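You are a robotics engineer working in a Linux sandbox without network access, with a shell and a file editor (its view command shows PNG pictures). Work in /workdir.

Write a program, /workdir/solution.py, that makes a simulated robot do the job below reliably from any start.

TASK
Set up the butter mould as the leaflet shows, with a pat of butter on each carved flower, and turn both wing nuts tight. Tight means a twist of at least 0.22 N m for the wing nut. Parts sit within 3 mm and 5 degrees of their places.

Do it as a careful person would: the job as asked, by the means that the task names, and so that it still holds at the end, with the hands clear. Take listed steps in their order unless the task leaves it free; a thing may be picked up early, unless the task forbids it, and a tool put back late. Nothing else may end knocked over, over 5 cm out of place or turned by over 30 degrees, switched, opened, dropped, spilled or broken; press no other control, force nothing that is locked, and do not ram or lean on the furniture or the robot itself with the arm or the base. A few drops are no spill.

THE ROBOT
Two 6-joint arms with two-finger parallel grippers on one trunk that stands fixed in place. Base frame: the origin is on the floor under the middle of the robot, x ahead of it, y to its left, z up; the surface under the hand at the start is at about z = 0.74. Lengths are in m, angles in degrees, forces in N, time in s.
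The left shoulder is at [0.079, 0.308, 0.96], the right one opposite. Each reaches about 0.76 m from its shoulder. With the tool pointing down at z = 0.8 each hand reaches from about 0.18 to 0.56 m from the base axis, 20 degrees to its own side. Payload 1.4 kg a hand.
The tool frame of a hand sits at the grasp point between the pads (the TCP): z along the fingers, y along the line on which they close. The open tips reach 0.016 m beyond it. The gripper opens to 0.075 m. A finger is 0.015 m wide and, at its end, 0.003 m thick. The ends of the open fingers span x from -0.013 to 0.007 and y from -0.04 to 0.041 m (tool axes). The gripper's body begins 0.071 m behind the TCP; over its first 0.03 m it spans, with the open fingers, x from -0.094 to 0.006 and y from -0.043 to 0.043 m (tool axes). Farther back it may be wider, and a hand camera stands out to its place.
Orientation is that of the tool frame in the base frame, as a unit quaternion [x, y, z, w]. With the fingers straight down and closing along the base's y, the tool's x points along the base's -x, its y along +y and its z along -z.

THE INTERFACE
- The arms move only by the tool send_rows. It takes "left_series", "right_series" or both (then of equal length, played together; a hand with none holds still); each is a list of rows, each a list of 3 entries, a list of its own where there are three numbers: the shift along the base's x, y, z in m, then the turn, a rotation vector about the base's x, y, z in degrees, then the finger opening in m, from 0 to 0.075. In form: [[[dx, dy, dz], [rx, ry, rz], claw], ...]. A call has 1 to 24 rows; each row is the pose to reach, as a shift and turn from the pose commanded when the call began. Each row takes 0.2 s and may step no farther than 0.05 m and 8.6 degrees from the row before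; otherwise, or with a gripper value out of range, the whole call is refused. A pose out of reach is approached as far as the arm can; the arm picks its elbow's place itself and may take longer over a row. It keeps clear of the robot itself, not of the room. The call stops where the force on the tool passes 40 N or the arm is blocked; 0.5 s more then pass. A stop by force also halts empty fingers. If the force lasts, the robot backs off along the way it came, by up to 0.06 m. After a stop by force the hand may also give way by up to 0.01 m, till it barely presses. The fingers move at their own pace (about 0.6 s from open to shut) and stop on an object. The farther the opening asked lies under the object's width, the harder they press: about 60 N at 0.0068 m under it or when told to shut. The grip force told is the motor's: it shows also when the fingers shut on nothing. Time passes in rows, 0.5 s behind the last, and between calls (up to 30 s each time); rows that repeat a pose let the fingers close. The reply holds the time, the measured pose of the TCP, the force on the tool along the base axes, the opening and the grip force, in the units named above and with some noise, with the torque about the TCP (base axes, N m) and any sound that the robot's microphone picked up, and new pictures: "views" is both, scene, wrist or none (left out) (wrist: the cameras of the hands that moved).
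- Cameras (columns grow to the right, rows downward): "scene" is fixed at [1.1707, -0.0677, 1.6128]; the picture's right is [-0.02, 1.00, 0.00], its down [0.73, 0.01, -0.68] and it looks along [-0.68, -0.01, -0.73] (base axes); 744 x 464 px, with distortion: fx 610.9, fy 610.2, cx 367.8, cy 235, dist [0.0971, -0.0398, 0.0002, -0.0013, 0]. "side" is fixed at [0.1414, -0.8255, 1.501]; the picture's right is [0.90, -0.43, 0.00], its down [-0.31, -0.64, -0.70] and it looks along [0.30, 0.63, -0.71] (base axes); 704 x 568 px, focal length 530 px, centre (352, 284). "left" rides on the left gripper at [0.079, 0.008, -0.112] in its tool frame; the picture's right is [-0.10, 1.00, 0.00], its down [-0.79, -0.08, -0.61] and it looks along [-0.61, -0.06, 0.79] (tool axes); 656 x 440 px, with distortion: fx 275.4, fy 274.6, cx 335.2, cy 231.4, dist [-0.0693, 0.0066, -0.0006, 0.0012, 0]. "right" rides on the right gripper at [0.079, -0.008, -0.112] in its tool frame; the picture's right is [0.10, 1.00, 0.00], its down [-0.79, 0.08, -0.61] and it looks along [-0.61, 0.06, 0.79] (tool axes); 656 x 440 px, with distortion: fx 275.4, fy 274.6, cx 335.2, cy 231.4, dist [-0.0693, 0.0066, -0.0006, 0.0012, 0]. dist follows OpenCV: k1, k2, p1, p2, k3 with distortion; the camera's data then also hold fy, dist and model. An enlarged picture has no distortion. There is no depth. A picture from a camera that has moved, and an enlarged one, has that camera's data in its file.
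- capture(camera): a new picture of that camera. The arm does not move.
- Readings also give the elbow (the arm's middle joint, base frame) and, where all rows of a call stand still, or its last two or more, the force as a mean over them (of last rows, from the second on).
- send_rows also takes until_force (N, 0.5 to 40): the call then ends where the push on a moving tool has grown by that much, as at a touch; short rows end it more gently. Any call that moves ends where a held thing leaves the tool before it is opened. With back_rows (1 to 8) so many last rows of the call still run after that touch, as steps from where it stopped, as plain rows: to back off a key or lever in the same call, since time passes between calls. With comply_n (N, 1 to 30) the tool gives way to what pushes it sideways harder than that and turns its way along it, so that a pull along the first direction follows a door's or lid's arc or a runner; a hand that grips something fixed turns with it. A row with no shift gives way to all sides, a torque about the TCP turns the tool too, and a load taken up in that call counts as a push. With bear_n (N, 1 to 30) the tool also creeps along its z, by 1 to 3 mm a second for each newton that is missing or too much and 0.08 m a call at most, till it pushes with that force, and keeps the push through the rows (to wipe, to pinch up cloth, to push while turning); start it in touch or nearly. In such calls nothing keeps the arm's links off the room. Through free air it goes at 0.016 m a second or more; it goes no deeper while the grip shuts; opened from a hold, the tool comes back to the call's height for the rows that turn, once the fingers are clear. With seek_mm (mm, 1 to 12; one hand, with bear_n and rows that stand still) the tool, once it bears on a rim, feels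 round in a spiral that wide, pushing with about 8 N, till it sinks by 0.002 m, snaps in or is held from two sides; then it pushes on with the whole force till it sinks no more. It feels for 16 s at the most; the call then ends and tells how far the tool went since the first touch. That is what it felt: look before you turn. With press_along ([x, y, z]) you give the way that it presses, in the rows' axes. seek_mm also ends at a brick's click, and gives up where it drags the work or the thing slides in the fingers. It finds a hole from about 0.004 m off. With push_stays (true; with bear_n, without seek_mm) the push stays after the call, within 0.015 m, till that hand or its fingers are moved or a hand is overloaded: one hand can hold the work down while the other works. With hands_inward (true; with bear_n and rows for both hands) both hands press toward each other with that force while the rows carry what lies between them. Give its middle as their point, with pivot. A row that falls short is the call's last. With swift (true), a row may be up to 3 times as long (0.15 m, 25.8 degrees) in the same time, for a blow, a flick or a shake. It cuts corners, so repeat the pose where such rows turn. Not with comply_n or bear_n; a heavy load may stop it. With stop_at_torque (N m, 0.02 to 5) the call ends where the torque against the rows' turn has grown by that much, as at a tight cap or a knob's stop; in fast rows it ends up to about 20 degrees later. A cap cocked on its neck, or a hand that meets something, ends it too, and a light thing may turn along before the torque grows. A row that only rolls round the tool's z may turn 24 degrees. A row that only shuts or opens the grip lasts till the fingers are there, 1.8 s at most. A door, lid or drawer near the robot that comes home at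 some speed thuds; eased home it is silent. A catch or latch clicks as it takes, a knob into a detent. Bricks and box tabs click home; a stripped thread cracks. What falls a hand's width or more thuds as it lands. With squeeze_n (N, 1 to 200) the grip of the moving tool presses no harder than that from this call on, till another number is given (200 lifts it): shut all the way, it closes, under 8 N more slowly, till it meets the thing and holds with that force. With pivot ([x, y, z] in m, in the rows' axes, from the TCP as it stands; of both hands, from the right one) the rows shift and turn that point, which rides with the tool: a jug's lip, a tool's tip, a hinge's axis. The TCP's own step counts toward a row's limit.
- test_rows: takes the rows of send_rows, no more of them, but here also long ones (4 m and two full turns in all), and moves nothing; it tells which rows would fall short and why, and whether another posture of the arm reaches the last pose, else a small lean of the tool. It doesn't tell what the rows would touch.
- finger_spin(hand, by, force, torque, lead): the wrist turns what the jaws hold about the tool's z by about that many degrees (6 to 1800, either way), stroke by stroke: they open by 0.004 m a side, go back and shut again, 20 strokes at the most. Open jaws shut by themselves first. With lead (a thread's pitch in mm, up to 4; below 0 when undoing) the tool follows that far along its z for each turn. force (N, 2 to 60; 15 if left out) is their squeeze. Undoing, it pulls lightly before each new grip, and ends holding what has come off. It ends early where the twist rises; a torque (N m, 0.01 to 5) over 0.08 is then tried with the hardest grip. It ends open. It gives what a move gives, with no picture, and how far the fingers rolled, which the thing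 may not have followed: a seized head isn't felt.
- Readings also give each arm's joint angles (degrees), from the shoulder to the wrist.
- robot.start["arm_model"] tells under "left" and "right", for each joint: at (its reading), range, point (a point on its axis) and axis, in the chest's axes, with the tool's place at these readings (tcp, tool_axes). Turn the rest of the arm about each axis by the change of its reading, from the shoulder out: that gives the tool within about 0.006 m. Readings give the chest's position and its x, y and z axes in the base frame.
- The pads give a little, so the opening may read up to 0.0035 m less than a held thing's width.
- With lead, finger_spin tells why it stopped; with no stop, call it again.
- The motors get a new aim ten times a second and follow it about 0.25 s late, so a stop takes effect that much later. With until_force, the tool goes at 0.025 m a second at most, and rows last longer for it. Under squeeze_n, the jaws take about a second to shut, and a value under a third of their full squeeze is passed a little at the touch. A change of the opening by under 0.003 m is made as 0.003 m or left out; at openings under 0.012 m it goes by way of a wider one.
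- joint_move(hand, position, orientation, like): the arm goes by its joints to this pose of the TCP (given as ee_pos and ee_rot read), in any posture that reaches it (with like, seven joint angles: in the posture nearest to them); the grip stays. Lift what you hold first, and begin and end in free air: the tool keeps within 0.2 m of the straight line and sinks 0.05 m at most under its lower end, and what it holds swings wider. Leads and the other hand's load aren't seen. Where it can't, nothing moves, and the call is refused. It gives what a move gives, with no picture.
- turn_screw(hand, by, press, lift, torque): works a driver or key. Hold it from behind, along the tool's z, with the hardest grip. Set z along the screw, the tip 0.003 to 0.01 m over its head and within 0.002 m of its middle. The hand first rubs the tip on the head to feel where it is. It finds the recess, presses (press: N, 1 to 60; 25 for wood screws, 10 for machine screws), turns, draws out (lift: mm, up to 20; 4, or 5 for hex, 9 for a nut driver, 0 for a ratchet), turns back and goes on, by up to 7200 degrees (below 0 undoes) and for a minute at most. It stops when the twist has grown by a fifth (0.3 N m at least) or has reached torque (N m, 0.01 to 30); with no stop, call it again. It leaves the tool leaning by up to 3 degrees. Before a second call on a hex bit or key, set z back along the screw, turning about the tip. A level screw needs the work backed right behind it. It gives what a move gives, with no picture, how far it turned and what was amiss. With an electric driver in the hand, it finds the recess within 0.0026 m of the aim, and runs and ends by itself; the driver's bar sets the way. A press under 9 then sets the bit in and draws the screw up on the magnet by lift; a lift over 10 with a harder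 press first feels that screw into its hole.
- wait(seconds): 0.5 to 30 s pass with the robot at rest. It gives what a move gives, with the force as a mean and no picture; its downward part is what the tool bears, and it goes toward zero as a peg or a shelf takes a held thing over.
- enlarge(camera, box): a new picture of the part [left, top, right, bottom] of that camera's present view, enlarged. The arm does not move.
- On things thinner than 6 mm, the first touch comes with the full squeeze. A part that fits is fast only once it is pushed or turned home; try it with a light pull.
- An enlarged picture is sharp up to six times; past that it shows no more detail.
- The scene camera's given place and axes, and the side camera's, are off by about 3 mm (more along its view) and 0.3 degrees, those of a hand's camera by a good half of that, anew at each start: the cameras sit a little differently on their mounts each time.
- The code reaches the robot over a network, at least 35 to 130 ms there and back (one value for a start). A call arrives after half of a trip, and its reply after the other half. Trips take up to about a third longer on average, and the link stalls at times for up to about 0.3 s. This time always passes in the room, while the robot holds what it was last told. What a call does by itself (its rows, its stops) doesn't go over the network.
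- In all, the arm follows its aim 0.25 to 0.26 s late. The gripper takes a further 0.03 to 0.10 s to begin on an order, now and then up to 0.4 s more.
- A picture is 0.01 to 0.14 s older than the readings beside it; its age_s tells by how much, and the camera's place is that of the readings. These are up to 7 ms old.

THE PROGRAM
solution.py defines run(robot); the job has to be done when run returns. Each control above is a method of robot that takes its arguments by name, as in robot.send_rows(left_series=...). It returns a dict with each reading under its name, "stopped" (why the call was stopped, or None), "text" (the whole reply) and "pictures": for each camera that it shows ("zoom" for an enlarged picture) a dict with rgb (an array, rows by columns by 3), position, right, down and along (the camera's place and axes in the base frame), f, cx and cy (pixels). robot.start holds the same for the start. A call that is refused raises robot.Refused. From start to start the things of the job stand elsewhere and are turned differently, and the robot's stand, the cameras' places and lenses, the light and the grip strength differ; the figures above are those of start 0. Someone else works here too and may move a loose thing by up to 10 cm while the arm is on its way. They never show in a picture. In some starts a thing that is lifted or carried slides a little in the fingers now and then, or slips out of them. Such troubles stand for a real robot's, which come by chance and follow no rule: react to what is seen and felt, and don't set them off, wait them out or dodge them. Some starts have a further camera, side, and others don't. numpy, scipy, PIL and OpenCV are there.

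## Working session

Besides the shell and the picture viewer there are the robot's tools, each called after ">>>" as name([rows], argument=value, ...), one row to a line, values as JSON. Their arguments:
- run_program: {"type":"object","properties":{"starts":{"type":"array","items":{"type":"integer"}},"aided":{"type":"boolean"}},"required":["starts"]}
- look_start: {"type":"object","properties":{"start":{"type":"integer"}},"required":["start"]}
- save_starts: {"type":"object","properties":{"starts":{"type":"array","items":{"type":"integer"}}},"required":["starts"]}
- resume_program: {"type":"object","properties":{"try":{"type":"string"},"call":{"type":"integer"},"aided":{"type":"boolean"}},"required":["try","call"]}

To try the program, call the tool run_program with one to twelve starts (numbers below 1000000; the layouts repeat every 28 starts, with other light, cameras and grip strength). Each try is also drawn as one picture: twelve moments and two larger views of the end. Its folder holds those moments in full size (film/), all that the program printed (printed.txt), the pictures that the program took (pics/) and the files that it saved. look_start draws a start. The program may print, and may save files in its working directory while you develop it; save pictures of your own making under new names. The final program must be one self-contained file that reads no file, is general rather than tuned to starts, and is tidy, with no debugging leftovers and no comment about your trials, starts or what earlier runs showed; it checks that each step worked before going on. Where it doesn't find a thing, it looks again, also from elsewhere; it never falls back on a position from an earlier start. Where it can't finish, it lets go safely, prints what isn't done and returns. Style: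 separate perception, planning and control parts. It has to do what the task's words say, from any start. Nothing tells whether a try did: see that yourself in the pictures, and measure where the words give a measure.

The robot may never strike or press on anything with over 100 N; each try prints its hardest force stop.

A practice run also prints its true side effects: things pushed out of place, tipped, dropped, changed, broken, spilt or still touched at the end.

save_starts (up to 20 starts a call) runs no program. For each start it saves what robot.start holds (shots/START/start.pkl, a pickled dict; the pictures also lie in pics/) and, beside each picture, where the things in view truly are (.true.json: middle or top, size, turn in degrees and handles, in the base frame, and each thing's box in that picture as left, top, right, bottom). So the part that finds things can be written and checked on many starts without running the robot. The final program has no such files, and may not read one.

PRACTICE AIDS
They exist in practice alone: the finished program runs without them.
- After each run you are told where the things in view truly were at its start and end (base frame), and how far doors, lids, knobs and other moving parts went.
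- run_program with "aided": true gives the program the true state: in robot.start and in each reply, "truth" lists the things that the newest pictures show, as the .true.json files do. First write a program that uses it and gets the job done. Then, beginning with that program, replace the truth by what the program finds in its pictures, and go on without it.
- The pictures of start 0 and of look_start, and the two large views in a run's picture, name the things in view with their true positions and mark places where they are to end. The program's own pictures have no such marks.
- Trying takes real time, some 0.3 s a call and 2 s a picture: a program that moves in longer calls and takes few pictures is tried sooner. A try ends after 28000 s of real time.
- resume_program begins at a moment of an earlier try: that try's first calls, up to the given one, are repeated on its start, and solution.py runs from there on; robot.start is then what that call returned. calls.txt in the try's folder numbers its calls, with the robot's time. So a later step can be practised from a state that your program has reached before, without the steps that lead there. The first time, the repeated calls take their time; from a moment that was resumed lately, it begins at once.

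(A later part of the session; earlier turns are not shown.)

```bash
cd /workdir; cat src/control.py src/job.py
```

```text
from planning import *

# ---------------------------------------------------------------- control

ROW_SHIFT, ROW_TURN, MAX_ROWS = 0.045, 8.4 * DEG, 24
SWINGS_BELOW = 32 * DEG


class Trouble(Exception):
    """A step did not go as planned; the job makes things safe, looks again and plans anew."""


class Lag:
    """How far each joint comes to rest from its aim: friction against the last motion, and sag. Learnt on the way."""

    def __init__(self):
        self.state = np.column_stack([np.array([0.13, 0.3, 0.25, 0.12, 0.2, 0.15]), np.zeros(6)]) * DEG
        self.cov = np.tile(np.diag([0.12 * DEG, 0.2 * DEG]) ** 2, (6, 1, 1))

    def lead(self, motion):
        return self.state[:, 0] * np.tanh(motion / (0.04 * DEG)) + self.state[:, 1]

    def learn(self, motion, travel, lag):
        self.cov[:, 0, 0] += (0.01 * DEG) ** 2
        self.cov[:, 1, 1] += (0.02 * DEG) ** 2 + (0.004 * travel) ** 2
        for j in np.flatnonzero(np.abs(motion) > 0.08 * DEG):
            row = np.array([np.sign(motion[j]), 1])
            gain = self.cov[j] @ row / (row @ self.cov[j] @ row + (0.06 * DEG) ** 2)
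            self.state[j] += gain * np.clip(lag[j] - row @ self.state[j], -0.4 * DEG, 0.4 * DEG)
            self.cov[j] -= np.outer(gain, row @ self.cov[j])


class Arm:
    """Moves one hand by true poses and looks through its camera."""

    def __init__(self, link, world, name):
        self.link, self.world, self.name = link, world, name
        self.hand = world.hands[name]
        self.kin, self.lag = self.hand.kin, Lag()
        self.aim = self.hand.reading.copy()
        self.opening = min(self.hand.width, OPEN)
        self.picture = self.view = None
        self.adrift = False

    def rows(self, aims):
        return [[d.tolist(), (a / DEG).tolist(), self.opening] for d, a in (pose_gap(self.aim, p) for p in aims)]

    def update(self, reply, aim):
        self.aim = self.hand.reading.copy() if reply["stopped"] else aim
        self.adrift |= bool(reply["stopped"])
        self.picture = reply["pictures"].get(self.name)

    def send(self, aims, opening=None, look=False, **options):
        """Plays these commanded poses. Returns whether the torque that was asked for stopped it."""
        self.opening = self.opening if opening is None else float(np.clip(opening, 0, OPEN))
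        for first in range(0, len(aims), MAX_ROWS):
            part = aims[first:first + MAX_ROWS]
            if look and first + MAX_ROWS >= len(aims):
                options["views"] = "wrist"
            reply = self.link.send_rows(**{self.name + "_series": self.rows(part)}, **options)
            self.world.take_reading(reply)
            self.update(reply, part[-1])
            if "torque grew" in (reply["stopped"] or ""):
                return True
            if reply["stopped"] or self.hand.has_lost_load():
                raise Trouble(reply["stopped"] or "the part has left the fingers")
        return False

    def aims(self, tools, pace=1.0):
        """Commanded poses that take the tool through these true poses, straight in joint space, ahead by the lag."""
        aims, aimed, was = [self.aim], self.kin.solve(self.aim)[0], self.hand.joints_for(self.hand.tool)
        for tool, before in zip(tools, [None, *tools]):
            if tool is before:
                aims.append(aims[-1])
                continue
            q = self.hand.joints_for(tool)
            goal, count = q + self.lag.lead(q - was), 1
            while True:
                leg = [aims[-1]] + [self.kin.frames(aimed + (goal - aimed) * i / count)[2] for i in range(1, count + 1)]
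                gaps = [pose_gap(a, b) for a, b in zip(leg, leg[1:])]
                over = max(max(norm(d) / ROW_SHIFT, norm(a) / ROW_TURN) for d, a in gaps) / pace
                if over <= 1 or count > 200:
                    break
                count = max(count + 1, int(count * over))
            aims, aimed, was = aims + leg[1:], goal, q
        return aims[1:]

    def go(self, tools, opening=None, pace=1.0, free=True, **options):
        """Moves through these true poses; `free` says that nothing is touched on the way."""
        before = self.hand.joints_for(self.hand.tool)
        last = self.hand.joints_for(tools[-2]) if len(tools) > 1 else before
        aims = self.aims(tools, pace)
        settling = 6 if self.kin.solve(aims[-1])[0][2] < SWINGS_BELOW else 1
        stopped = self.send(aims + aims[-1:] * settling, opening, **options)
        if free and not stopped:
            now = self.hand.joints_for(self.hand.tool)
            motion = self.hand.joints_for(tools[-1]) - last if len(tools) > 1 else now - before
            likely = self.kin.frames(now + self.lag.lead(motion))[2]
            if self.adrift or norm(pose_gap(likely, self.aim)[0]) > 0.012:
                self.aim, self.adrift = likely, False
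            else:
                self.lag.learn(motion, np.abs(now - before).max(), self.kin.solve(self.aim)[0] - now)
        return stopped

    def straight(self, tool, step=0.015, start=None):
        """True poses on the straight way to this one, from where the tool is or from `start`."""
        start = self.hand.tool if start is None else start
        d, a = pose_gap(start, tool)
        count = max(1, math.ceil(max(norm(d) / step, norm(a) / (ROW_TURN * 0.9))))
        return [between(start, tool, i / count) for i in range(1, count + 1)]

    def grip(self, opening, rows=1, **options):
        return self.send([self.aim] * rows, opening, **options)

    def rest(self):
        self.send([self.aim] * 2, look=True)

    def look(self):
        """Fits the model to the picture from where the hand now is."""
        self.view = View(self.picture or self.link.capture(camera=self.name)["pictures"][self.name])
        self.picture = None
        self.world.observe(self.view, self.hand)


def go_together(paths, **options):
    """Takes both arms through their true poses, row by row."""
    aims = {arm: arm.aims(tools) for arm, tools in paths.items()}
    count = max(map(len, aims.values()))
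    aims = {arm: [rows[len(rows) * i // count] for i in range(count)] + rows[-1:] for arm, rows in aims.items()}
    for first in range(0, count + 1, MAX_ROWS):
        parts = {arm: rows[first:first + MAX_ROWS] for arm, rows in aims.items()}
        reply = next(iter(aims)).link.send_rows(**{arm.name + "_series": arm.rows(p) for arm, p in parts.items()}, **options)
        next(iter(aims)).world.take_reading(reply)
        for arm, part in parts.items():
            arm.update(reply, part[-1])
        if reply["stopped"]:
            raise Trouble(reply["stopped"])
from skills import *

# ---------------------------------------------------------------- the job

MOST_STEPS, MOST_TROUBLES = 110, 30


class Job:
    """Follows the leaflet, planning each piece of work afresh from what the model holds."""

    def __init__(self, worker):
        self.worker, self.world, self.planner = worker, worker.world, worker.planner
        self.steps, self.move = leaflet_steps(), None
        self.site, self.base_moves, self.prepared, self.corridors = None, 0, set(), {}

    @property
    def base(self):
        return self.worker.base

    def seats_for(self, kind):
        return [seat for step in self.steps for seat in step if seat.kind == kind and not seat.thing]

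    def route(self, thing, seats, where, **options):
        """The way of a part to one of these seats, with the base at `where`. A nut goes to the stud on its own side."""
        hands = list(self.world.hands.values())
        if thing.kind == "wing nut":
            seats = sorted(seats, key=lambda seat: (where @ seat.pose)[1, 3])
            nuts = sorted((t for t in self.world.of_kind("wing nut") if not t.base), key=lambda t: t.pose[1, 3])
            seats = [seats[min(nuts.index(thing), len(seats) - 1)]]
            hands = [self.world.hands["left" if (where @ seats[0].pose)[1, 3] > where[1, 3] else "right"]]
        goals = [(seat, local) for seat in seats for local in seat.poses()]
        move = self.planner.route(thing, [where @ raised(local, seat.drop) for seat, local in goals], hands, **options)
        if move and move.goal is not None:
            move.goal = goals[move.goal]
        return move

    def route_in_turn(self, thing, where, aside=False):
        """The way of a part to its seat, with all built in by then that the leaflet has before it."""
        order = [step[0].kind for step in self.steps]
        left = [t for t in self.world.things if t is not thing and t is not self.base
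                and (t.kind not in order or order.index(t.kind) >= order.index(thing.kind))]
        later = Relief(self.planner.floor, left + [Body(self.base.shape if thing.kind == order[0] else MOULD, where)])
        return self.route(thing, self.seats_for(thing.kind), where, aside=aside, later=later)

    def keep_clear(self, where):
        self.planner.reserved = [footprint(self.base.shape, where, 0.03)] + [
            corridor for thing, corridor in self.corridors.items() if not thing.base]

    def unblock(self, thing, seats):
        """The move that takes another part out of the way of the hand that is to fetch this one, or None."""
        others = sorted((t for t in self.planner.loose() if t is not thing), key=lambda t: norm(t.centre - thing.centre))
        for other in others[:4]:
            move = self.route(thing, seats, self.base.pose, without=other)
            if move:
                self.corridors[thing] = apply(stance(thing) @ move.tool, CLOUD.hull * 1.2)
                self.keep_clear(self.base.pose)
                return self.route_in_turn(other, self.base.pose, aside=True)
        return None

    def carry(self, move):
        self.move = move
        self.worker.note("move", move)
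        self.worker.pick(self.worker.call_on(move.hand), move)
        self.worker.deliver(move)

    def prepare(self):
        """Clears the site, brings the base there, and moves the parts that could not be fetched once the mould stands.
        Returns whether there was something to do."""
        if self.site is None:
            self.site = self.planner.site(self.base)
        sited = norm(pose_gap(self.base.pose, self.site)[0]) < 0.02 and abs(
            wrap(yaw_of(self.base.pose) - yaw_of(self.site), math.pi)) < 10 * DEG or self.base_moves >= 3
        where = self.base.pose if sited else self.site
        self.keep_clear(where)
        in_way = [] if sited else self.planner.lying_on(self.base, where)
        for thing in in_way + [t for t in self.planner.loose() if t not in self.prepared]:
            move = self.route_in_turn(thing, where, aside=thing in in_way)
            if move and move.goal:
                self.prepared.add(thing)
            elif move:
                self.carry(move)
                return True
        if not sited:
            self.base_moves, self.prepared = self.base_moves + 1, set()
            self.worker.move_base(self.site)
        return not sited

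    def build(self, step):
        """Brings a part of this step nearer to its seat, or screws it down."""
        started = [seat for seat in step if seat.thing and not seat.done]
        if started:
            return self.worker.screw_down(started[0])
        seat = next(seat for seat in step if not seat.done)
        seats = self.seats_for(seat.kind) if seat.kind == "wing nut" else [seat]
        self.keep_clear(self.base.pose)
        parts = [t for t in self.world.of_kind(seat.kind) if not t.base]
        moves = [self.route(t, seats, self.base.pose) for t in parts]
        if not any(moves):
            moves = [self.unblock(t, seats) for t in parts]
        if not any(moves):
            raise Stuck("there is no way to fetch a " + seat.kind)
        self.carry(min(filter(None, moves), key=lambda move: move.cost))

    def advance(self):
        """Does the next piece of work. Returns False when there is none left."""
        step = next((step for step in self.steps if not all(seat.done for seat in step)), None)
        lost = [t for t in self.world.things if t.lost or t.strikes > 2]
        if step is None:
            return False
        if self.base is None:
            self.worker.survey()
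        elif lost:
            lost[0].lost = True
            self.worker.find_again(lost[0])
        elif self.move and self.move.thing.holder:
            if self.move.tries > 1:
                self.move = self.planner.aside(self.move.hand)
            self.worker.deliver(self.move)
        elif any(seat.thing for seat in self.steps[0]) or not self.prepare():
            self.build(step)
        return True

    def recover(self):
        """Takes note of what has left the fingers, and gets the hands clear."""
        for hand, arm in self.worker.arms.items():
            if hand.has_lost_load():
                thing = hand.load
                self.world.put(thing, at_rest(thing.pose), spread(30, 30))
                thing.lost = True
        for arm in self.worker.arms.values():
            self.worker.withdraw(arm)

    def work(self):
        troubles, shaken = 0, False
        for _ in range(MOST_STEPS):
            try:
                if shaken:
                    self.recover()
                shaken = False
                if not self.advance():
                    return
            except (Trouble, self.worker.link.Refused) as trouble:
                print("Trouble:", trouble)
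                troubles, shaken = troubles + 1, True
                if troubles > MOST_TROUBLES:
                    break
        raise Stuck("too many tries have failed")

    def finish(self):
        """Puts down what a hand still holds, takes the hands away, and tells what is left."""
        for _ in range(3):
            try:
                self.recover()
                for hand in self.world.hands.values():
                    if hand.load:
                        self.worker.deliver(self.planner.aside(hand))
                for arm in self.worker.arms.values():
                    self.worker.park(arm)
                break
            except (Trouble, self.worker.link.Refused) as trouble:
                print("Trouble:", trouble)
        left = [seat.kind for step in self.steps for seat in step if not seat.done]
        print("Not done: " + ", ".join(left) if left else "The mould is set up and both wing nuts are tight.")


def run(robot):
    world = World(robot.start)
    job = Job(Worker(robot, world, Planner(world)))
    try:
        job.work()
    except Stuck as reason:
        print("Giving up:", reason)
    finally:
        job.finish()
```

```bash
cd /workdir; cat src/skills.py
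```

```text
from control import *


class Stuck(Exception):
    """The job cannot be finished."""


class Seat:
    """A part's place in the base's frame. It is let go `drop` above it and may first touch at the `entries` above it."""

    def __init__(self, kind, x, y, z, turn=0, entries=(), drop=0):
        self.kind, self.pose = kind, pose(rot_z(turn * DEG), np.array([x, y, z]) * MM)
        self.entries, self.drop = np.array(entries) * MM, drop * MM
        self.thing, self.hand, self.done = None, None, False

    def poses(self):
        return [self.pose @ pose(rot_z(a * DEG)) for a in range(0, 360, 30 if self.kind == "wing nut" else 180)]


def leaflet_steps():
    return [[Seat("carved plate", x, 0, 24, entries=[5]) for x in (-39, 39)],
            [Seat("long side", 0, y, 18, entries=[18, 6]) for y in (-29, 29)],
            [Seat("cross board", x, 0, 24, 90, entries=[50, 22]) for x in (0, -78, 78)],
            [Seat("butter pat", x, 0, 36, entries=[38], drop=23) for x in (-39, 39)],
            [Seat("pressing block", x, 0, 64, entries=[10]) for x in (-39, 39)],
            [Seat("press bar", 0, 0, 97, entries=[23])],
            [Seat("wing nut", x, 0, 118, entries=[2]) for x in (-118, 118)]]


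NUT_DOWN, TIGHT = 0.111, 0.48
BOSS_GRASP = pinch(0, 0, 3.5 * MM, 0, 0)


def squeeze_for(move):
    if move.thing.kind == "wing nut":
        return 10 if lies(move.thing.pose) else 25
    return 4 if move.thing.kind == "butter pat" else 200


def resting_doubt(thing, place, shift_mm, turn_deg):
    """The covariance of a thing that rests on the table; a lying nut may also roll onto a wing."""
    cov = spread((shift_mm, shift_mm, 0.2), (0.2, 0.2, turn_deg))
    return cov + spread(0, (0, 0, 12), place[:3, :3]) if thing.kind == "wing nut" and lies(place) else cov


class Worker:
    """The handling skills."""

    def __init__(self, link, world, planner):
        self.link, self.world, self.planner = link, world, planner
        self.arms = {hand: Arm(link, world, name) for name, hand in world.hands.items()}
        self.finder, self.base = Finder(world), None

    def note(self, *words):
        pass

    def travel(self, arm, goal, opening=None, look=True):
        up, middle, over = self.planner.path(arm.hand, goal, arm.opening if opening is None else opening)
        rise = arm.straight(up, 0.025) if norm(pose_gap(arm.hand.tool, up)[0]) > 2 * MM else []
        arm.go(rise + [middle, over] + arm.straight(goal, 0.02, over), opening, look=look)

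    def park(self, arm):
        home = mirrored(arm.hand, *HOME)
        if norm(pose_gap(arm.hand.tool, home)[0]) > 0.05:
            self.travel(arm, home, look=False)

    def call_on(self, hand):
        """The arm of this hand, with the other one out of its way."""
        for other, arm in self.arms.items():
            if other is not hand:
                self.park(arm)
        return self.arms[hand]

    def survey(self):
        """Finds the parts and maps the table: from across it, from high above, and if need be from nearer by."""
        for hand, arm in self.arms.items():
            arm.go([mirrored(hand, *HOME)], OPEN)
        self.finder.take_in(View(self.link.capture(camera="scene")["pictures"]["scene"]), self.world.cameras["scene"])
        for rows in (HIGH_LOOKOUTS, LOW_LOOKOUTS):
            for hand, tool in self.planner.lookouts(rows):
                arm = self.call_on(hand)
                self.travel(arm, tool)
                self.finder.take_in(View(arm.picture), hand)
            self.finder.settle()
            missing = [looks.shape.name for looks in self.finder.missing() if looks.shape.name != "leaflet"]
            if not missing:
                self.finder.add_holders()
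            self.planner.floor = self.finder.floor()
            if not missing:
                self.base = self.world.of_kind("base")[0]
                return
        raise Stuck("not found: " + ", ".join(missing))

    def find_again(self, thing):
        """Looks for a lost thing round where it was, and then all over the table."""
        searches = [(self.planner.vantages(thing.centre), 0.15), (self.planner.lookouts(LOW_LOOKOUTS + HIGH_LOOKOUTS), 1.5)]
        earlier = []
        for hand, tool, reach in ((*view, reach) for views, reach in searches for view in views):
            arm = self.call_on(hand)
            self.travel(arm, tool, None if hand.load else OPEN)
            arm.look()
            sighting = self.finder.spot(arm.view, thing, reach)
            self.note("spot", arm, thing, sighting)
            if sighting and sighting.quality > 0.5:
                if sighting.quality > 0.72 or any(norm(s.centre - sighting.centre) < 8 * MM for s in earlier):
                    self.world.relocate(thing, sighting.pose, resting_doubt(thing, sighting.pose, 3, 4), hand)
                    return
                earlier.append(sighting)
        raise Stuck("a %s cannot be found" % thing.kind)

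    def watch(self, arm, *things):
        """Looks from the hand, and once more with less trust in the model if one of these things does not fit."""
        state = self.world.state()
        arm.look()
        self.note("look", arm, things)
        doubtful = [t for t in things if not t.fits()]
        if doubtful:
            self.world.restore(state)
            arm.rest()
            self.world.slacken(arm.hand, 9)
            for t in doubtful:
                if t.holder:
                    self.world.loosen(t, spread((5, 0.5, 5), (2, 12, 2)))
                else:
                    self.world.loosen(t, spread(3, 4) if t.base else resting_doubt(t, t.pose, 8, 8))
            state = self.world.state()
            arm.look()
            self.note("look", arm, things)
            for t in things:
                if not t.fits(0.4 if t.holder or t.base or t is self.base else 0.62):
                    self.world.restore(state)
                    t.lost = not t.holder and not t.base
                    raise Trouble("the %s is not where it should be" % t.kind)
        for t in self.planner.loose():
            if t.seen[1] > 40 and not t.holder:
                t.strikes = (t.strikes + 1) * (t.seen[0] < 0.4)

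    def glance(self, points, *things):
        """Fits the model to an enlarged picture of these points from the scene camera."""
        camera = self.world.cameras["scene"]
        box = camera.box_round(points)
        if box:
            view = View(self.link.enlarge(camera="scene", box=box)["pictures"]["zoom"])
            self.world.observe(view, camera)
            self.note("glance", view, things)

    def steer(self, arm, target, tolerance, tries=3):
        """Corrects by the readings till the tool is at the pose."""
        for _ in range(tries):
            if norm(pose_gap(arm.hand.tool, target)[0]) < tolerance:
                break
            arm.go([target], pace=0.3)

    def pick(self, arm, move):
        thing, hand = move.thing, arm.hand

        def tool(height):
            return raised(stance(thing) @ move.tool, height)

        over = apply(thing.pose, thing.shape.corners)[:, 2].max() - apply(tool(0), CLOUD.hull)[:, 2].min()
        self.travel(arm, tool(over + 0.04), move.opening)
        self.watch(arm, thing)
        arm.go(arm.straight(tool(over + 0.005)), look=True)
        self.watch(arm, thing)
        touching = bool(lies(thing.pose))
        arm.go(arm.straight(tool(-1.5 * MM * touching), 0.006), free=not touching, look=True)
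        self.watch(arm, thing)
        self.steer(arm, tool(0), (4 if touching else 1.5) * MM)
        self.note("grasp", arm, tool(0))
        arm.grip(0, squeeze_n=squeeze_for(move))
        self.note("width", hand.width / MM, move.width / MM)
        if abs(hand.width - move.width + 1 * MM) > (12 if move.rough else 3.5) * MM:
            thing.failed_grasps.append((hand, move.tool))
            raise Trouble("the grip on the %s failed" % thing.kind)
        planned, grip = inv(move.tool), inv(hand.tool) @ thing.pose
        d, turn = pose_gap(planned, grip)
        grip, cov = moved(planned, d * [1, 0, 1], turn * [0, 1, 0]), spread((0.8, 0.2, 0.8), (0.4, 1.5, 0.25))
        if move.rough:
            grip, cov = between(planned, inv(hand.tool) @ thing.pose, 0.5), spread(3, (3, 3, 12), planned[:3, :3] @ thing.pose[:3, :3].T)
        elif thing.kind == "butter pat":
            across = np.abs(move.tool[:2, 1])
            thing.shape = make_butter(squeezed=1 - across * (1 - (hand.width + 0.2 * MM) / move.width))
        elif thing.kind == "pressing block" or (thing.kind == "wing nut" and not touching):
            grip = moved(grip, turn=planned[:3, 2] * (turn @ planned[:3, 2]))
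            cov = cov + spread(0, (0, 0, 3), planned[:3, :3])
        elif thing.kind == "wing nut":
            grip = inv(hand.tool) @ thing.pose
            grip = moved(grip, -apply(grip, UP * WING_TIP) * [0, 1, 0])
            about_tips = carried(np.eye(3), -grip[:3, 2] * WING_TIP)
            cov = about_tips @ spread((1, 0.3, 1), (4, 7, 4)) @ about_tips.T
        self.world.take(thing, hand, grip, cov)
        arm.go(arm.straight(raised(hand.tool, 0.03), 0.01), look=True)
        self.watch(arm, thing)

    def let_go(self, arm, move, opening):
        self.world.put(move.thing, move.thing.pose, spread(1.5, 2), arm.hand)
        arm.grip(opening, 2)

    def put_down(self, arm, move):
        thing = move.thing

        def tool(height):
            planned = move.place @ (move.tool if move.rough or thing.kind == "wing nut" else inv(thing.grip))
            lowest = apply(planned @ thing.grip, thing.shape.corners)[:, 2].min()
            return raised(planned, TABLE + height - lowest)

        self.travel(arm, tool(0.02))
        arm.look()
        arm.go(arm.straight(tool(-1.5 * MM), 0.005), free=False)
        self.note("tilt", math.degrees(math.acos(thing.pose[2, 2])))
        self.let_go(arm, move, move.opening)
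        rest = at_rest(thing.pose)
        self.world.put(thing, rest, resting_doubt(thing, rest, 2.5, 5), arm.hand)
        arm.go(arm.straight(raised(arm.hand.tool, 0.05)), look=True)
        self.watch(arm, thing)

    def deliver(self, move):
        """Takes the part in the hand to its seat or to its place on the table."""
        arm = self.call_on(move.hand)
        move.tries += 1
        if not move.goal:
            self.put_down(arm, move)
        elif move.thing.kind == "wing nut":
            self.start_nut(arm, move)
        else:
            self.insert(arm, move)

    def withdraw(self, arm):
        """Lifts a hand that is down among the things; an empty one opens a little first."""
        if arm.hand.tool[2, 3] < TABLE + 0.17:
            if not arm.hand.load:
                arm.go([arm.hand.tool], min(arm.hand.width + 0.012, OPEN), free=False)
            arm.go(arm.straight(raised(arm.hand.tool, 0.04), 0.008))

    def misfit(self, thing, place):
        """How far the part's lower corners are from over their places, and how high the highest is above its place."""
        corners = np.array([(x, y, 0) for x in (-0.5, 0.5) for y in (-0.5, 0.5)]) * thing.shape.size
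        gaps = apply(inv(place) @ thing.pose, corners) - corners
        return np.abs(gaps[:, :2]).max(), gaps[:, 2].max()

    def hover(self, arm, thing, local, height, tolerance):
        """Brings the held part over its seat, and corrects it by eye."""
        for _ in range(3):
            arm.go(arm.straight(self.base.pose @ raised(local, height) @ inv(thing.grip), 0.008), look=True)
            self.watch(arm, thing, self.base)
            if self.misfit(thing, self.base.pose @ local)[0] < tolerance:
                break
        self.note("align", thing, self.base.pose @ local)

    def peck(self, arm, thing, local, entry, depth):
        """Lowers the part past an entry. Where it lands on the rim, the picture shows how to aim the next try."""
        offset, limit, rng = np.zeros(3), np.array([4 * MM, 4 * MM, 2 * DEG]), np.random.default_rng(0)

        def tool(height):
            return self.base.pose @ local @ pose(rot_z(offset[2]), (*offset[:2], height)) @ inv(thing.grip)

        for attempt in range(12):
            above = tool(entry + 4 * MM)
            arm.go([above] * 3 + arm.straight(tool(depth), 0.0025, above), pace=0.3, free=False, look=True)
            self.world.jolt(thing)
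            self.watch(arm, thing, self.base)
            if attempt % 3 == 1 or thing.kind == "butter pat":
                self.glance(apply(thing.pose, thing.shape.corners), thing, self.base)
            self.note("down", thing, self.base.pose @ local, entry, depth, arm.hand.force, offset)
            if self.misfit(thing, self.base.pose @ local)[1] < entry - 2.5 * MM:
                return offset
            at = inv(self.base.pose @ local) @ thing.pose
            scatter = rng.normal(size=3) * [0.6 * MM, 0.6 * MM, 0.5 * MM / thing.shape.size[0]] * (attempt > 2)
            offset = np.clip(offset - 0.7 * np.array([*at[:2, 3], yaw_of(at)]) + scatter, -limit, limit)
        raise Trouble("the %s does not go in" % thing.kind)

    def sweep_in(self, arm, thing, local):
        """Drags a long side's lower corner across the groove till it drops in, then lowers the other end."""
        out, end = np.sign(local[1, 3] * local[1, 1]), np.sign(apply(inv(thing.grip), PAD)[0])
        corner = np.array([end * 98, out * 5, 0]) * MM

        def play(step, *keys):
            """Each key: the corner's shift toward its end, outward and up (mm), and how far the other end is raised."""
            path = [arm.hand.tool]
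            for x, y, z, pitch in keys:
                at = pose(rot_y(end * pitch * DEG), corner + np.array([end * x, out * y, z]) * MM) @ shift(*-corner)
                path += arm.straight(self.base.pose @ local @ at @ inv(thing.grip), step * MM, path[-1])
            arm.go(path[1:], free=z > 20, look=True)
            self.world.jolt(thing)
            self.watch(arm, thing, self.base)
            self.note("down", thing, self.base.pose @ local, 0, z * MM, arm.hand.force, np.zeros(3))
            return apply(inv(self.base.pose @ local) @ thing.pose, corner)[2]

        for attempt in range(4):
            play(8, (-6, 3.5 + attempt, 23, 2))
            low = play(1.5, (-6, 3.5 + attempt, 9, 2), (-6, 1, 0, 2), (-6, -7, 0, 2), (-6, 5, 0, 2), (-6, 0, 0, 2))
            for reach in (8, 9, 10):
                if 2.5 * MM < low < 12 * MM:
                    low = play(2, (-6, -reach, 0, 2), (-6, reach, 0, 2), (-6, -reach, 0, 2), (-6, 0, 0, 2))
            for _ in range(2 * (low < 3.5 * MM)):
                play(3, (-4, 0, 1, 2), (7, 0, 1, 2), (7, 0, 0, 0), (6, 0, -2, -1), (0, 0, -3, 0))
                if self.misfit(thing, self.base.pose @ local)[1] < 3 * MM:
                    return
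        raise Trouble("the long side does not go in")

    def insert(self, arm, move):
        thing, (seat, local) = move.thing, move.goal
        self.travel(arm, self.base.pose @ raised(local, seat.entries[0] + 0.022) @ inv(thing.grip))
        self.watch(arm, thing, self.base)
        self.hover(arm, thing, local, seat.entries[0] + 0.009, 4 * MM)
        self.glance(apply(thing.pose, thing.shape.corners), thing, self.base)
        if thing.kind == "long side":
            self.sweep_in(arm, thing, local)
        else:
            self.hover(arm, thing, local, seat.entries[0] + 0.004, 1.5 * MM)
            for entry in seat.entries:
                offset = self.peck(arm, thing, local, entry, max(entry - 7 * MM, -3 * MM))
            end = pose(rot_z(offset[2] / 2), (*offset[:2] / 2, seat.drop or -3 * MM))
            arm.go(arm.straight(self.base.pose @ local @ end @ inv(thing.grip), 0.005), free=False, look=True)
            self.world.jolt(thing)
            self.watch(arm, thing, self.base)
            self.note("down", thing, self.base.pose @ local, 0, 0, arm.hand.force, offset)
        self.let_go(arm, move, move.width + (0.02 if seat.drop else 0.007))
        self.world.put(thing, self.base.pose @ local, spread((1, 1, 2), 1.5), self.base)
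        arm.go(arm.straight(raised(arm.hand.tool, 0.05), 0.01), look=True)
        self.watch(arm, thing, self.base)
        self.note("placed", thing, self.base.pose @ local)
        sideways, high = self.misfit(thing, self.base.pose @ local)
        if sideways > 3.5 * MM or high > (8 if seat.drop else 3.2) * MM:
            raise Trouble("the %s does not sit right" % thing.kind)
        thing.base, seat.thing, seat.done = self.base, thing, True

    def on_stud(self, seat, yaw, height):
        return pose(rot_z(yaw), apply(self.base.pose, [*seat.pose[:2, 3], height]))

    def stroke_ends(self, hand, seat, grasp):
        """The nut's turn with the wrist wound back, and at the end of a stroke, which leaves room for tightening."""
        ends = []
        for roll in (-102 * DEG, 78 * DEG):
            yaw = math.atan2(*(self.on_stud(seat, 0, 0)[:3, 3] - hand.kin.foot)[1::-1]) - roll
            yaw -= math.atan2(-grasp[0, 1], grasp[1, 1])
            for _ in range(4):
                yaw += wrap(hand.joints_for(self.on_stud(seat, yaw, NUT_DOWN) @ grasp)[5] - roll)
            ends.append(yaw)
        return ends

    def turn(self, arm, seat, grasp, start, end, height, **options):
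        yaws = np.linspace(start, end, int(abs(end - start) / (7.9 * DEG)) + 2)[1:]
        return arm.go([self.on_stud(seat, yaw, height) @ grasp for yaw in yaws], **options)

    def start_nut(self, arm, move):
        """Sets the nut on its stud and gives it a first turn, till a light pull no longer lifts it."""
        thing, seat, hand = move.thing, move.goal[0], arm.hand
        rest = seat.pose[2, 3]
        for attempt in range(4):
            first, last = self.stroke_ends(hand, seat, inv(thing.grip))
            local = inv(self.base.pose) @ self.on_stud(seat, first, rest)
            self.travel(arm, self.base.pose @ raised(local, 0.022) @ inv(thing.grip))
            self.watch(arm, thing, self.base)
            self.hover(arm, thing, local, 0.009, 2 * MM)
            self.glance(apply(thing.pose, thing.shape.corners), thing, self.base)
            self.hover(arm, thing, local, 0.005, 0.8 * MM)
            arm.go(arm.straight(self.base.pose @ raised(local, -0.004) @ inv(thing.grip), 0.002), free=False)
            self.turn(arm, seat, inv(thing.grip), first, last, rest - 0.004, free=False, stop_at_torque=0.15)
            low = hand.tool
            arm.go(arm.straight(raised(low, 0.009), 0.003), free=False)
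            self.note("pull", (hand.tool[2, 3] - low[2, 3]) / MM, hand.force)
            if hand.tool[2, 3] - low[2, 3] < 0.004:
                arm.go([low], free=False)
                there = self.on_stud(seat, yaw_of(thing.pose), rest)
                self.world.put(thing, there, spread((0.3, 0.3, 1), (0.5, 0.5, 8)), self.base)
                thing.base, seat.thing, seat.hand = self.base, thing, hand
                arm.grip(0.06, 2)
                return
        raise Trouble("the wing nut does not take the thread")

    def screw_down(self, seat):
        """Turns a nut down its stud, half a turn at a time, and then tight."""
        thing, hand, arm = seat.thing, seat.hand, self.call_on(seat.hand)
        first, last = self.stroke_ends(hand, seat, BOSS_GRASP)

        def height():
            return float(np.clip((inv(self.base.pose) @ thing.pose)[2, 3], NUT_DOWN, seat.pose[2, 3]))

        def wound_back():
            return first - (first - yaw_of(thing.pose)) % math.pi

        def turned():
            return (first + last) / 2 + wrap(yaw_of(hand.tool @ inv(BOSS_GRASP)) - (first + last) / 2)

        if norm(apply(hand.tool, PAD) - thing.centre) > 0.008:
            self.travel(arm, self.on_stud(seat, wound_back(), height() + 0.03) @ BOSS_GRASP, 0.06)
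            self.watch(arm, thing, self.base)
            arm.go(arm.straight(self.on_stud(seat, wound_back(), height()) @ BOSS_GRASP, 0.008))
        for stroke in range(22):
            for _ in range(3):
                self.turn(arm, seat, BOSS_GRASP, turned(), wound_back(), height(), look=True)
                self.watch(arm, thing, self.base)
                if abs(wrap(wound_back() - turned(), math.pi)) < 12 * DEG:
                    break
            arm.grip(0, squeeze_n=30)
            start, stopped = turned(), False
            if abs(hand.width - 17 * MM) < 4 * MM:
                stopped = self.turn(arm, seat, BOSS_GRASP, start, last, height() - 1.5 * MM, free=False, stop_at_torque=0.13)
            self.note("stroke", thing, seat, height() / MM, hand.width / MM, stopped, hand.torque[2])
            seat.done = stopped and height() < NUT_DOWN + 2.5 * MM and self.tighten(arm, seat, turned())
            arm.grip(0.06)
            there = moved(self.on_stud(seat, yaw_of(thing.pose), height()), turn=UP * (turned() - start))
            self.world.put(thing, there, spread((0.3, 0.3, 0.8), (0.3, 0.3, 12)), self.base)
            if seat.done:
                arm.go(arm.straight(raised(hand.tool, 0.04), 0.01), look=True)
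                self.watch(arm, thing, self.base)
                return
        raise Trouble("the wing nut does not come tight")

    def tighten(self, arm, seat, yaw):
        """Turns on in small steps till the wrist shows the twist, with a margin for its friction."""
        arm.grip(0, 2, squeeze_n=200)
        for step in range(1, 12):
            arm.go([self.on_stud(seat, yaw - step * 3 * DEG, NUT_DOWN) @ BOSS_GRASP] * 2, free=False)
            self.note("twist", arm.hand.torque[2])
            if arm.hand.torque[2] > TIGHT or arm.hand.joints[5] > 110 * DEG:
                break
        tight = arm.hand.torque[2] > TIGHT
        arm.go([arm.hand.tool], free=False)
        return tight

    def move_base(self, site):
        """Takes the base by both studs to its site."""
        def plan():
            way = self.planner.carry_base(base, site)
            if not way:
                raise Trouble("the base cannot be taken by both studs")
            return way

        base = self.base
        for attempt in range(2):
            tools, site, lift = plan()
            for hand, (start, _) in tools.items():
                self.travel(self.arms[hand], raised(start, 0.075), 0.045)
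                self.watch(self.arms[hand], base)
            tools, site, lift = plan()
            if all(norm(pose_gap(hand.tool, ends[0])[1]) < 0.3 for hand, ends in tools.items()):
                break
        arms = {self.arms[hand]: ends for hand, ends in tools.items()}
        for arm, (start, _) in arms.items():
            arm.go(arm.straight(raised(start, 0.06)) + arm.straight(start, start=raised(start, 0.06)))
            self.steer(arm, start, 1.5 * MM)
            arm.grip(0, squeeze_n=30)
            self.note("width", arm.hand.width / MM, 16)
        first = base.pose
        studs = {arm: apply(inv(first), apply(ends[0], PAD)) for arm, ends in arms.items()}
        count = int(max(norm(pose_gap(*ends)[0]) for ends in arms.values()) / 0.012) + 2

        def tool(arm, part, height):
            m = between(*arms[arm], part)
            return moved(m, apply(between(first, site, part), studs[arm]) - apply(m, PAD) + UP * height)

        rises = np.linspace(0, lift, int(lift / 0.01) + 2)[1:]
        way = [(0, h) for h in rises] + [(p, lift) for p in np.linspace(0, 1, count)[1:]] + [(1, lift - h) for h in rises]
        go_together({arm: [tool(arm, *at) for at in way] for arm in arms})
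        a, b = sorted(arms, key=lambda arm: studs[arm][0])
        pads = [apply(arm.hand.tool, PAD) for arm in (a, b)]
        where = pose(rot_z(math.atan2(*(pads[1] - pads[0])[1::-1])), (*np.mean(pads, 0)[:2], TABLE))
        self.note("base", where, site, lift)
        self.world.put(base, where, spread((3, 3, 0.2), (0.1, 0.1, 1.5)))
        for arm in arms:
            arm.grip(0.045, 2)
        for arm in arms:
            arm.go(arm.straight(raised(arm.hand.tool, 0.08)), look=True)
            self.watch(arm, base)
```

```bash
cd /workdir; cat src/world.py
```

```text
from scipy.linalg import block_diag
from vision import *
from kin import *

TABLE = 0.74


def nudged(m, twist):
    """The pose m shifted and turned in its own axes."""
    return m @ pose(exp_rot(twist[3:]), twist[:3])


def carried(rot, lever):
    """Takes a shift and turn given in the axes rot to base axes, about a point that lies `lever` further on."""
    return np.block([[rot, np.cross(rot.T, lever).T], [np.zeros((3, 3)), rot]])


def locate_by_fingers(view, opening):
    """The pose of a hand's camera in the tool frame, from the outline of the fingers, and its covariance."""
    fingers = hand_bodies(np.eye(4), opening)[1:]
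    mover = Mover(view, view.pose[:3, 3])
    prior = spread(1.6, 0.15)
    search([view], fingers, mover, prior, tries=600)
    left = fit([view], fingers, [mover], prior, blurs=(2.0, 1.2, 0.8), spacing=2.0)
    axes = np.kron(np.eye(2), view.pose[:3, :3])
    return view.pose, axes.T @ left @ axes + spread(0.2, 0.02)


class FixedCamera:
    """The scene or side camera, with the correction to its given pose."""

    def __init__(self, name, picture):
        self.name, self.view = name, View(picture)
        self.pose = self.view.pose
        self.prior = spread((3, 3, 6), 0.35)

    def box_round(self, points, least=130):
        """The part of the picture to enlarge for these points, or None if they are out of view."""
        self.view.pose = self.pose
        pixels, size = self.view.project(points)[0], np.array([self.view.width, self.view.height])
        if not self.view.inside(pixels).any():
            return None
        half = size / size[0] * min(max(((np.ptp(pixels, axis=0) + 16) / size * size[0]).max(), least), size[0]) / 2
        middle = np.clip((pixels.min(0) + pixels.max(0)) / 2, half, size - half)
        return [int(v) for v in (*(middle - half), *(middle + half))]

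    def correct(self, step):
        self.pose = nudged(self.pose, step)


class Hand:
    """Where a hand truly is: its readings, and what the pictures have shown to be wrong with them."""

    OFFSET, JOINTS, TOOL, SLACK, MOUNT = slice(0, 6), slice(0, 22), slice(22, 28), slice(28, 34), slice(34, 40)
    USUAL = np.array([0, 35, 70, 60, 0, 0]) * DEG
    PLAY = np.array([0.2, 0.12, 0.15, 0.25, 0.35, 0.35]) * DEG

    def __init__(self, name, start):
        self.name = name
        model = start["arm_model"][name]
        self.kin = Kinematics(model, np.array(start["chest position"]))
        self.error, self.load, self.load_width = np.zeros(40), None, 0.0
        self.take_reading(start)
        view = View(start["pictures"][name])
        view.pose = inv(self.kin.frames(self.kin.from_reading(model["at"]))[2]) @ view.pose
        self.given_mount, mount_cov = locate_by_fingers(view, self.width)
        sigmas = np.array([1, 2.5, 2.5, 3, 3, 3] + [0.1, 0.15, 0.5, 1] + [1.2] * 6 + [0.7] * 6) * DEG
        self.prior = block_diag(np.diag(sigmas ** 2), spread(1.5, 0.3), self.slack_cov(), mount_cov)

    def take_reading(self, reply):
        self.reading = pose(Rotation.from_quat(reply[self.name + "_ee_rot"]).as_matrix(), reply[self.name + "_ee_pos"])
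        self.joints = self.kin.from_reading(reply[self.name + "_joint angles"])
        self.width = reply[self.name + "_width"]
        self.force = np.array(reply[self.name + "_force"])
        self.torque = np.array(reply[self.name + "_ft_torque"])

    def has_lost_load(self):
        return self.load is not None and self.width < self.load_width - 4 * MM

    def weight_torques(self, q):
        points, axes, tool = self.kin.frames(q)
        masses = [(1.3, (points[1] + points[2]) / 2), (1.0, (points[2] + points[3]) / 2), (0.85, points[4]),
                  (0.65, apply(tool, [-0.04, 0, -0.1]))]
        moments = [sum(m * (c - points[j]) for m, c in masses[j - 1:]) for j in range(1, 5)]
        return (np.cross(moments, -9.81 * UP) * axes[1:5]).sum(1)

    def joint_terms(self, q):
        """What a joint's error is made of: an offset, sag under weight, and a trend over its range."""
        sag = np.eye(6)[:, 1:5] * self.weight_torques(q)
        return np.hstack([np.eye(6), sag, np.diag(q - self.USUAL), np.diag((q - self.USUAL) ** 2 / 2)])

    def joint_error(self, q):
        return self.joint_terms(q) @ self.error[self.JOINTS]

    def true_tool(self, q):
        return nudged(self.kin.frames(q + self.joint_error(q))[2], self.error[self.TOOL] + self.error[self.SLACK])

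    def joints_for(self, tool):
        """The joint readings at which the tool truly has this pose."""
        true = self.kin.solve(tool @ inv(nudged(np.eye(4), self.error[self.TOOL] + self.error[self.SLACK])))[0]
        return true - self.joint_error(true - self.joint_error(true - self.error[self.OFFSET]))

    @property
    def tool(self):
        return self.true_tool(self.joints) @ inv(self.kin.frames(self.joints)[2]) @ self.reading

    @property
    def mount(self):
        return nudged(self.given_mount, self.error[self.MOUNT])

    @property
    def pose(self):
        """The pose of the hand's camera."""
        return self.tool @ self.mount

    def slack_cov(self):
        rows = np.kron(np.eye(2), self.reading[:3, :3].T) @ self.kin.jacobian(self.joints) * self.PLAY
        return rows @ rows.T + spread(0.6, 0.1)

    def tool_rows(self, point):
        """How the tool shifts at this point and turns, for each term of the error."""
        tool, rows = self.tool, np.zeros((6, len(self.error)))
        lever = point - tool[:3, 3]
        jacobian = carried(np.eye(3), lever) @ self.kin.jacobian(self.joints + self.joint_error(self.joints))
        rows[:, self.JOINTS] = jacobian @ self.joint_terms(self.joints)
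        rows[:, self.TOOL] = rows[:, self.SLACK] = carried(tool[:3, :3], lever)
        return rows

    def correct(self, step):
        self.error = self.error + step

    def bodies(self):
        return hand_bodies(self.tool, self.width)


class Thing(Body):
    """A part on the table, in the mould (`base` is set) or in a hand (`holder` is set, `grip` is its pose there)."""

    def __init__(self, shape, where):
        super().__init__(shape, where)
        self.kind = shape.name
        self.holder = self.grip = self.base = None
        self.seen, self.failed_grasps, self.strikes, self.lost = (0.0, 0.0), [], 0, False

    def fits(self, least=0.62):
        """Whether the last picture agreed with the pose, or showed too little of the thing to tell."""
        return self.seen[0] > least or self.seen[1] < 10

    @property
    def centre(self):
        return apply(self.pose, UP * self.shape.size[2] / 2)

    def correct(self, step):
        if self.holder:
            self.grip = moved(self.grip, step[:3], step[3:])
        else:
            self.pose = moved(self.pose, step[:3], step[3:])


class World:
    """A Kalman filter over the cameras' and the arms' errors and the poses of the things."""

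    def __init__(self, start):
        self.hands = {name: Hand(name, start) for name in ("left", "right")}
        self.cameras = {name: FixedCamera(name, p) for name, p in start["pictures"].items() if name not in self.hands}
        self.things, self.slots, self.cov = [], {}, np.zeros((0, 0))
        for item in (*self.hands.values(), *self.cameras.values()):
            self.reset(item, item.prior)

    def reset(self, item, cov):
        """Forgets what the filter knew of the item and gives it this covariance."""
        if item not in self.slots:
            self.slots[item] = np.arange(len(self.cov), len(self.cov) + len(cov))
            self.cov = block_diag(self.cov, cov)
        at = self.slots[item]
        self.cov[at], self.cov[:, at] = 0, 0
        self.cov[np.ix_(at, at)] = cov

    def add(self, thing, cov):
        self.things.append(thing)
        self.reset(thing, cov)
        return thing

    @property
    def known(self):
        return [t for t in self.things if not t.lost]

    def of_kind(self, kind):
        return [t for t in self.things if t.kind == kind]

    def state(self):
        return self.cov.copy(), [(item, {k: v.copy() for k, v in vars(item).items() if k in ("pose", "grip", "error")
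                                         and v is not None}) for item in self.slots]

    def restore(self, state):
        self.cov = state[0].copy()
        for item, values in state[1]:
            vars(item).update({k: v.copy() for k, v in values.items()})

    def loosen(self, thing, cov):
        """The thing may have been pushed, and with it all that is built on it. A held one may have slid."""
        rows = np.zeros((len(self.cov), 6))
        for t in self.things:
            if t is thing or t.base is thing:
                rows[self.slots[t]] = carried(np.eye(3), t.pose[:3, 3] - thing.pose[:3, 3])
        self.cov += rows @ cov @ rows.T

    def jolt(self, thing):
        """A held thing has touched something: it may have shifted between the pads, and the arm has given way."""
        self.loosen(thing, spread((0.4, 0.02, 0.4), (0.05, 3 if thing.kind == "butter pat" else 0.5, 0.05)))
        self.slacken(thing.holder, 1)
        for base in self.of_kind("base"):
            self.loosen(base, spread((0.25, 0.25, 0), (0, 0, 0.1)))

    def slacken(self, hand, times):
        slack = self.slots[hand][Hand.SLACK]
        self.cov[np.ix_(slack, slack)] += hand.slack_cov() * times

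    def take_reading(self, reply):
        for hand in self.hands.values():
            before = hand.joints
            hand.take_reading(reply)
            travel = np.abs(hand.joints - before).max() / DEG
            keep, at = math.exp(-travel / 25), self.slots[hand][Hand.SLACK]
            hand.error[Hand.SLACK] *= keep
            self.cov[at] *= keep
            self.cov[:, at] *= keep
            self.cov[np.ix_(at, at)] += hand.slack_cov() * (1 - keep ** 2 + min(travel, 1) * 0.4 + 0.01)
        self.follow_hands()

    def follow_hands(self):
        for t in self.things:
            if t.holder:
                t.pose = t.holder.tool @ t.grip

    def rows(self, item, pivot):
        """How the item (for a hand: its camera) shifts and turns about the pivot, for each term of the state."""
        rows = np.zeros((6, len(self.cov)))
        at, lever = self.slots[item], pivot - item.pose[:3, 3]
        if isinstance(item, Hand):
            rows[:, at] = item.tool_rows(pivot)
            rows[:, at[Hand.MOUNT]] = carried(item.pose[:3, :3], lever)
        elif isinstance(item, FixedCamera):
            rows[:, at] = carried(item.pose[:3, :3], lever)
        elif item.holder:
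            rows[:, self.slots[item.holder]] = item.holder.tool_rows(pivot)
            rows[:, at] = carried(item.holder.tool[:3, :3], lever)
        else:
            rows[:, at] = carried(np.eye(3), lever)
        return rows

    def doubt(self, item, other):
        """Covariance of the item's pose relative to the other's, about the item's origin."""
        rows = self.rows(item, item.pose[:3, 3]) - self.rows(other, item.pose[:3, 3])
        return rows @ self.cov @ rows.T

    def take(self, thing, hand, grip, cov):
        thing.holder, thing.grip, thing.base = hand, grip, None
        hand.load, hand.load_width = thing, hand.width
        self.reset(thing, cov)
        self.follow_hands()

    def put(self, thing, where, cov, beside=None):
        """The thing stands free at this pose, known as well as cov says, relative to `beside` if that is given."""
        if thing.holder:
            thing.holder.load = None
        thing.holder = thing.grip = None
        thing.pose, thing.shape, thing.strikes, thing.lost = where, SHAPES[thing.kind], 0, False
        self.reset(thing, cov)
        if beside:
            rows, at = self.rows(beside, where[:3, 3]), self.slots[thing]
            shared = rows @ self.cov
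            self.cov[at] += shared
            self.cov[:, at] += shared.T
            self.cov[np.ix_(at, at)] += shared @ rows.T

    def relocate(self, thing, where, cov, beside):
        """The thing was found at this pose, or half a turn from it; what is built on it has gone along."""
        if thing.kind != "wing nut":
            where = min(where, where @ pose(rot_z(math.pi)), key=lambda m: norm(pose_gap(thing.pose, m)[1]))
        riders = [(t, where @ inv(thing.pose) @ t.pose) for t in self.things if t.base is thing]
        self.put(thing, where, cov, beside)
        for t, there in riders:
            self.put(t, there, spread(0.5, 0.5), thing)

    def correct(self, step):
        for item, at in self.slots.items():
            item.correct(step[at])
        self.follow_hands()

    def sight(self, view, camera, thing, pixel):
        """Takes in that the thing's middle shows at this pixel, if that is credible. Returns whether it was."""
        view.pose, at = camera.pose, thing.centre
        rows = pull_rows(view, np.array([at, at]), np.eye(2), at) @ (self.rows(thing, at) - self.rows(camera, at))
        miss, scatter = pixel - view.project(at)[0], rows @ self.cov @ rows.T + np.eye(2) * 2.5 ** 2
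        credible = miss @ np.linalg.solve(scatter, miss) < 14
        if credible:
            gain = np.linalg.solve(scatter, rows @ self.cov).T
            self.cov = self.cov - gain @ scatter @ gain.T
            self.correct(gain @ miss)
        return credible

    def observe(self, view, camera, things=None, rough=True):
        """Fits the things to a picture of this camera and updates the filter. Each thing's `seen` tells how it fits."""
        view.pose = camera.pose
        scene = self.known
        hands = {hand: hand.bodies() for hand in self.hands.values()}
        covers = sum(hands.values(), [])
        shown = []
        for t in scene if things is None else things:
            t.seen = (0.0, 0.0)
            if len(visible_edges(view, t, scene, covers)["pixel"]) >= 10:
                shown.append(t)
        if not shown:
            return
        pivot = camera.tool[:3, 3] if isinstance(camera, Hand) else view.pose[:3, 3]
        movers = [Mover(view, pivot)] + [Mover(t, t.pose[:3, 3]) for t in shown]
        rows = np.vstack([self.rows(item, m.pivot) for item, m in zip([camera] + shown, movers)])
        prior = rows @ self.cov @ rows.T + np.kron(np.eye(len(movers)), spread(0.03, 0.01))
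        if rough:
            self.find_roughly(view, camera, movers, prior, [Mover(b, pivot) for b in hands.get(camera, [])], covers)
        left = fit([view], shown, movers, prior, scene, covers)
        for t in shown:
            t.seen = support(view, t, scene, covers)
        good = [t for t in shown if t.seen[0] > 0.55]
        if len(good) < len(shown):
            left = fit([view], good, movers, prior, scene, covers, blurs=(1.3, 1.0))
        found = np.concatenate([m.state for m in movers])
        fitted = view.pose
        for m in movers[1:]:
            m.set(np.zeros(6))
        gain = np.linalg.solve(prior, rows @ self.cov).T
        step = gain @ found
        self.cov = self.cov - gain @ (prior - left) @ gain.T
        self.cov = (self.cov + self.cov.T) / 2
        self.correct(step)
        if isinstance(camera, Hand):
            rest = inv(camera.tool) @ fitted @ inv(camera.mount)
            camera.error[Hand.SLACK] += np.concatenate([rest[:3, 3], log_rot(rest[:3, :3])])
            self.follow_hands()

    def find_roughly(self, view, camera, movers, prior, riders, covers):
        """Brings the camera, then each thing, within the fit's reach, where the filter is less sure than that."""
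        def blur(i, cov):
            pts = apply(movers[i].thing.pose, movers[i].thing.shape.corners[::3])
            pts = pts[view.project(pts)[1] > 0.03]
            rows = np.vstack([pull_rows(view, pts, np.tile(a, (len(pts), 1)), movers[i].pivot) for a in np.eye(2)])
            return math.sqrt(np.median(((rows @ cov) * rows).sum(1))) if len(pts) else 0.0

        def settle(i):
            """Takes mover i as known: the others follow as far as they are bound to it."""
            nonlocal prior
            at = np.arange(6 * i, 6 * i + 6)
            gain = np.linalg.solve(prior[np.ix_(at, at)] + np.eye(6) * 1e-10, prior[at]).T
            step = (gain @ (movers[i].state - expected[i])).reshape(-1, 6)
            prior = prior - gain @ prior[at]
            for j in waiting:
                expected[j] += step[j]
                movers[j].set(expected[j].copy())

        def own(i):
            return prior[6 * i:6 * i + 6, 6 * i:6 * i + 6]

        expected = np.zeros((len(movers), 6))
        waiting = sorted(range(1, len(movers)), key=lambda i: -norm(movers[i].thing.shape.size))
        given = prior - prior[:, :6] @ np.linalg.solve(prior[:6, :6], prior[:6])
        steady = [i for i in waiting if movers[i].thing.holder is not camera
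                  and np.trace(given[6 * i:6 * i + 3, 6 * i:6 * i + 3]) < (6 * MM) ** 2]
        if steady:
            i = max(steady, key=lambda i: norm(movers[i].thing.shape.size) / norm(movers[i].pivot - view.pose[:3, 3]))
            cov = self.doubt(movers[i].thing, camera)
            if blur(i, cov) > 2.0:
                about = carried(np.eye(3), movers[0].pivot - movers[i].pivot)
                search([view], [movers[j].thing for j in steady], movers[0], 1.5 * about @ cov @ about.T, self.known, covers)
                for m in riders:
                    m.set(movers[0].state)
            held = [j for j in waiting if j not in steady]
            waiting, rest = held, waiting
            settle(0)
            waiting = rest
        while waiting:
            i = waiting.pop(0)
            thing = movers[i].thing
            cov = own(i) if steady else self.doubt(thing, camera)
            if blur(i, cov) > 2.5:
                search([view], [thing], movers[i], cov, self.known, covers, tries=1000)
                settle(i)
```

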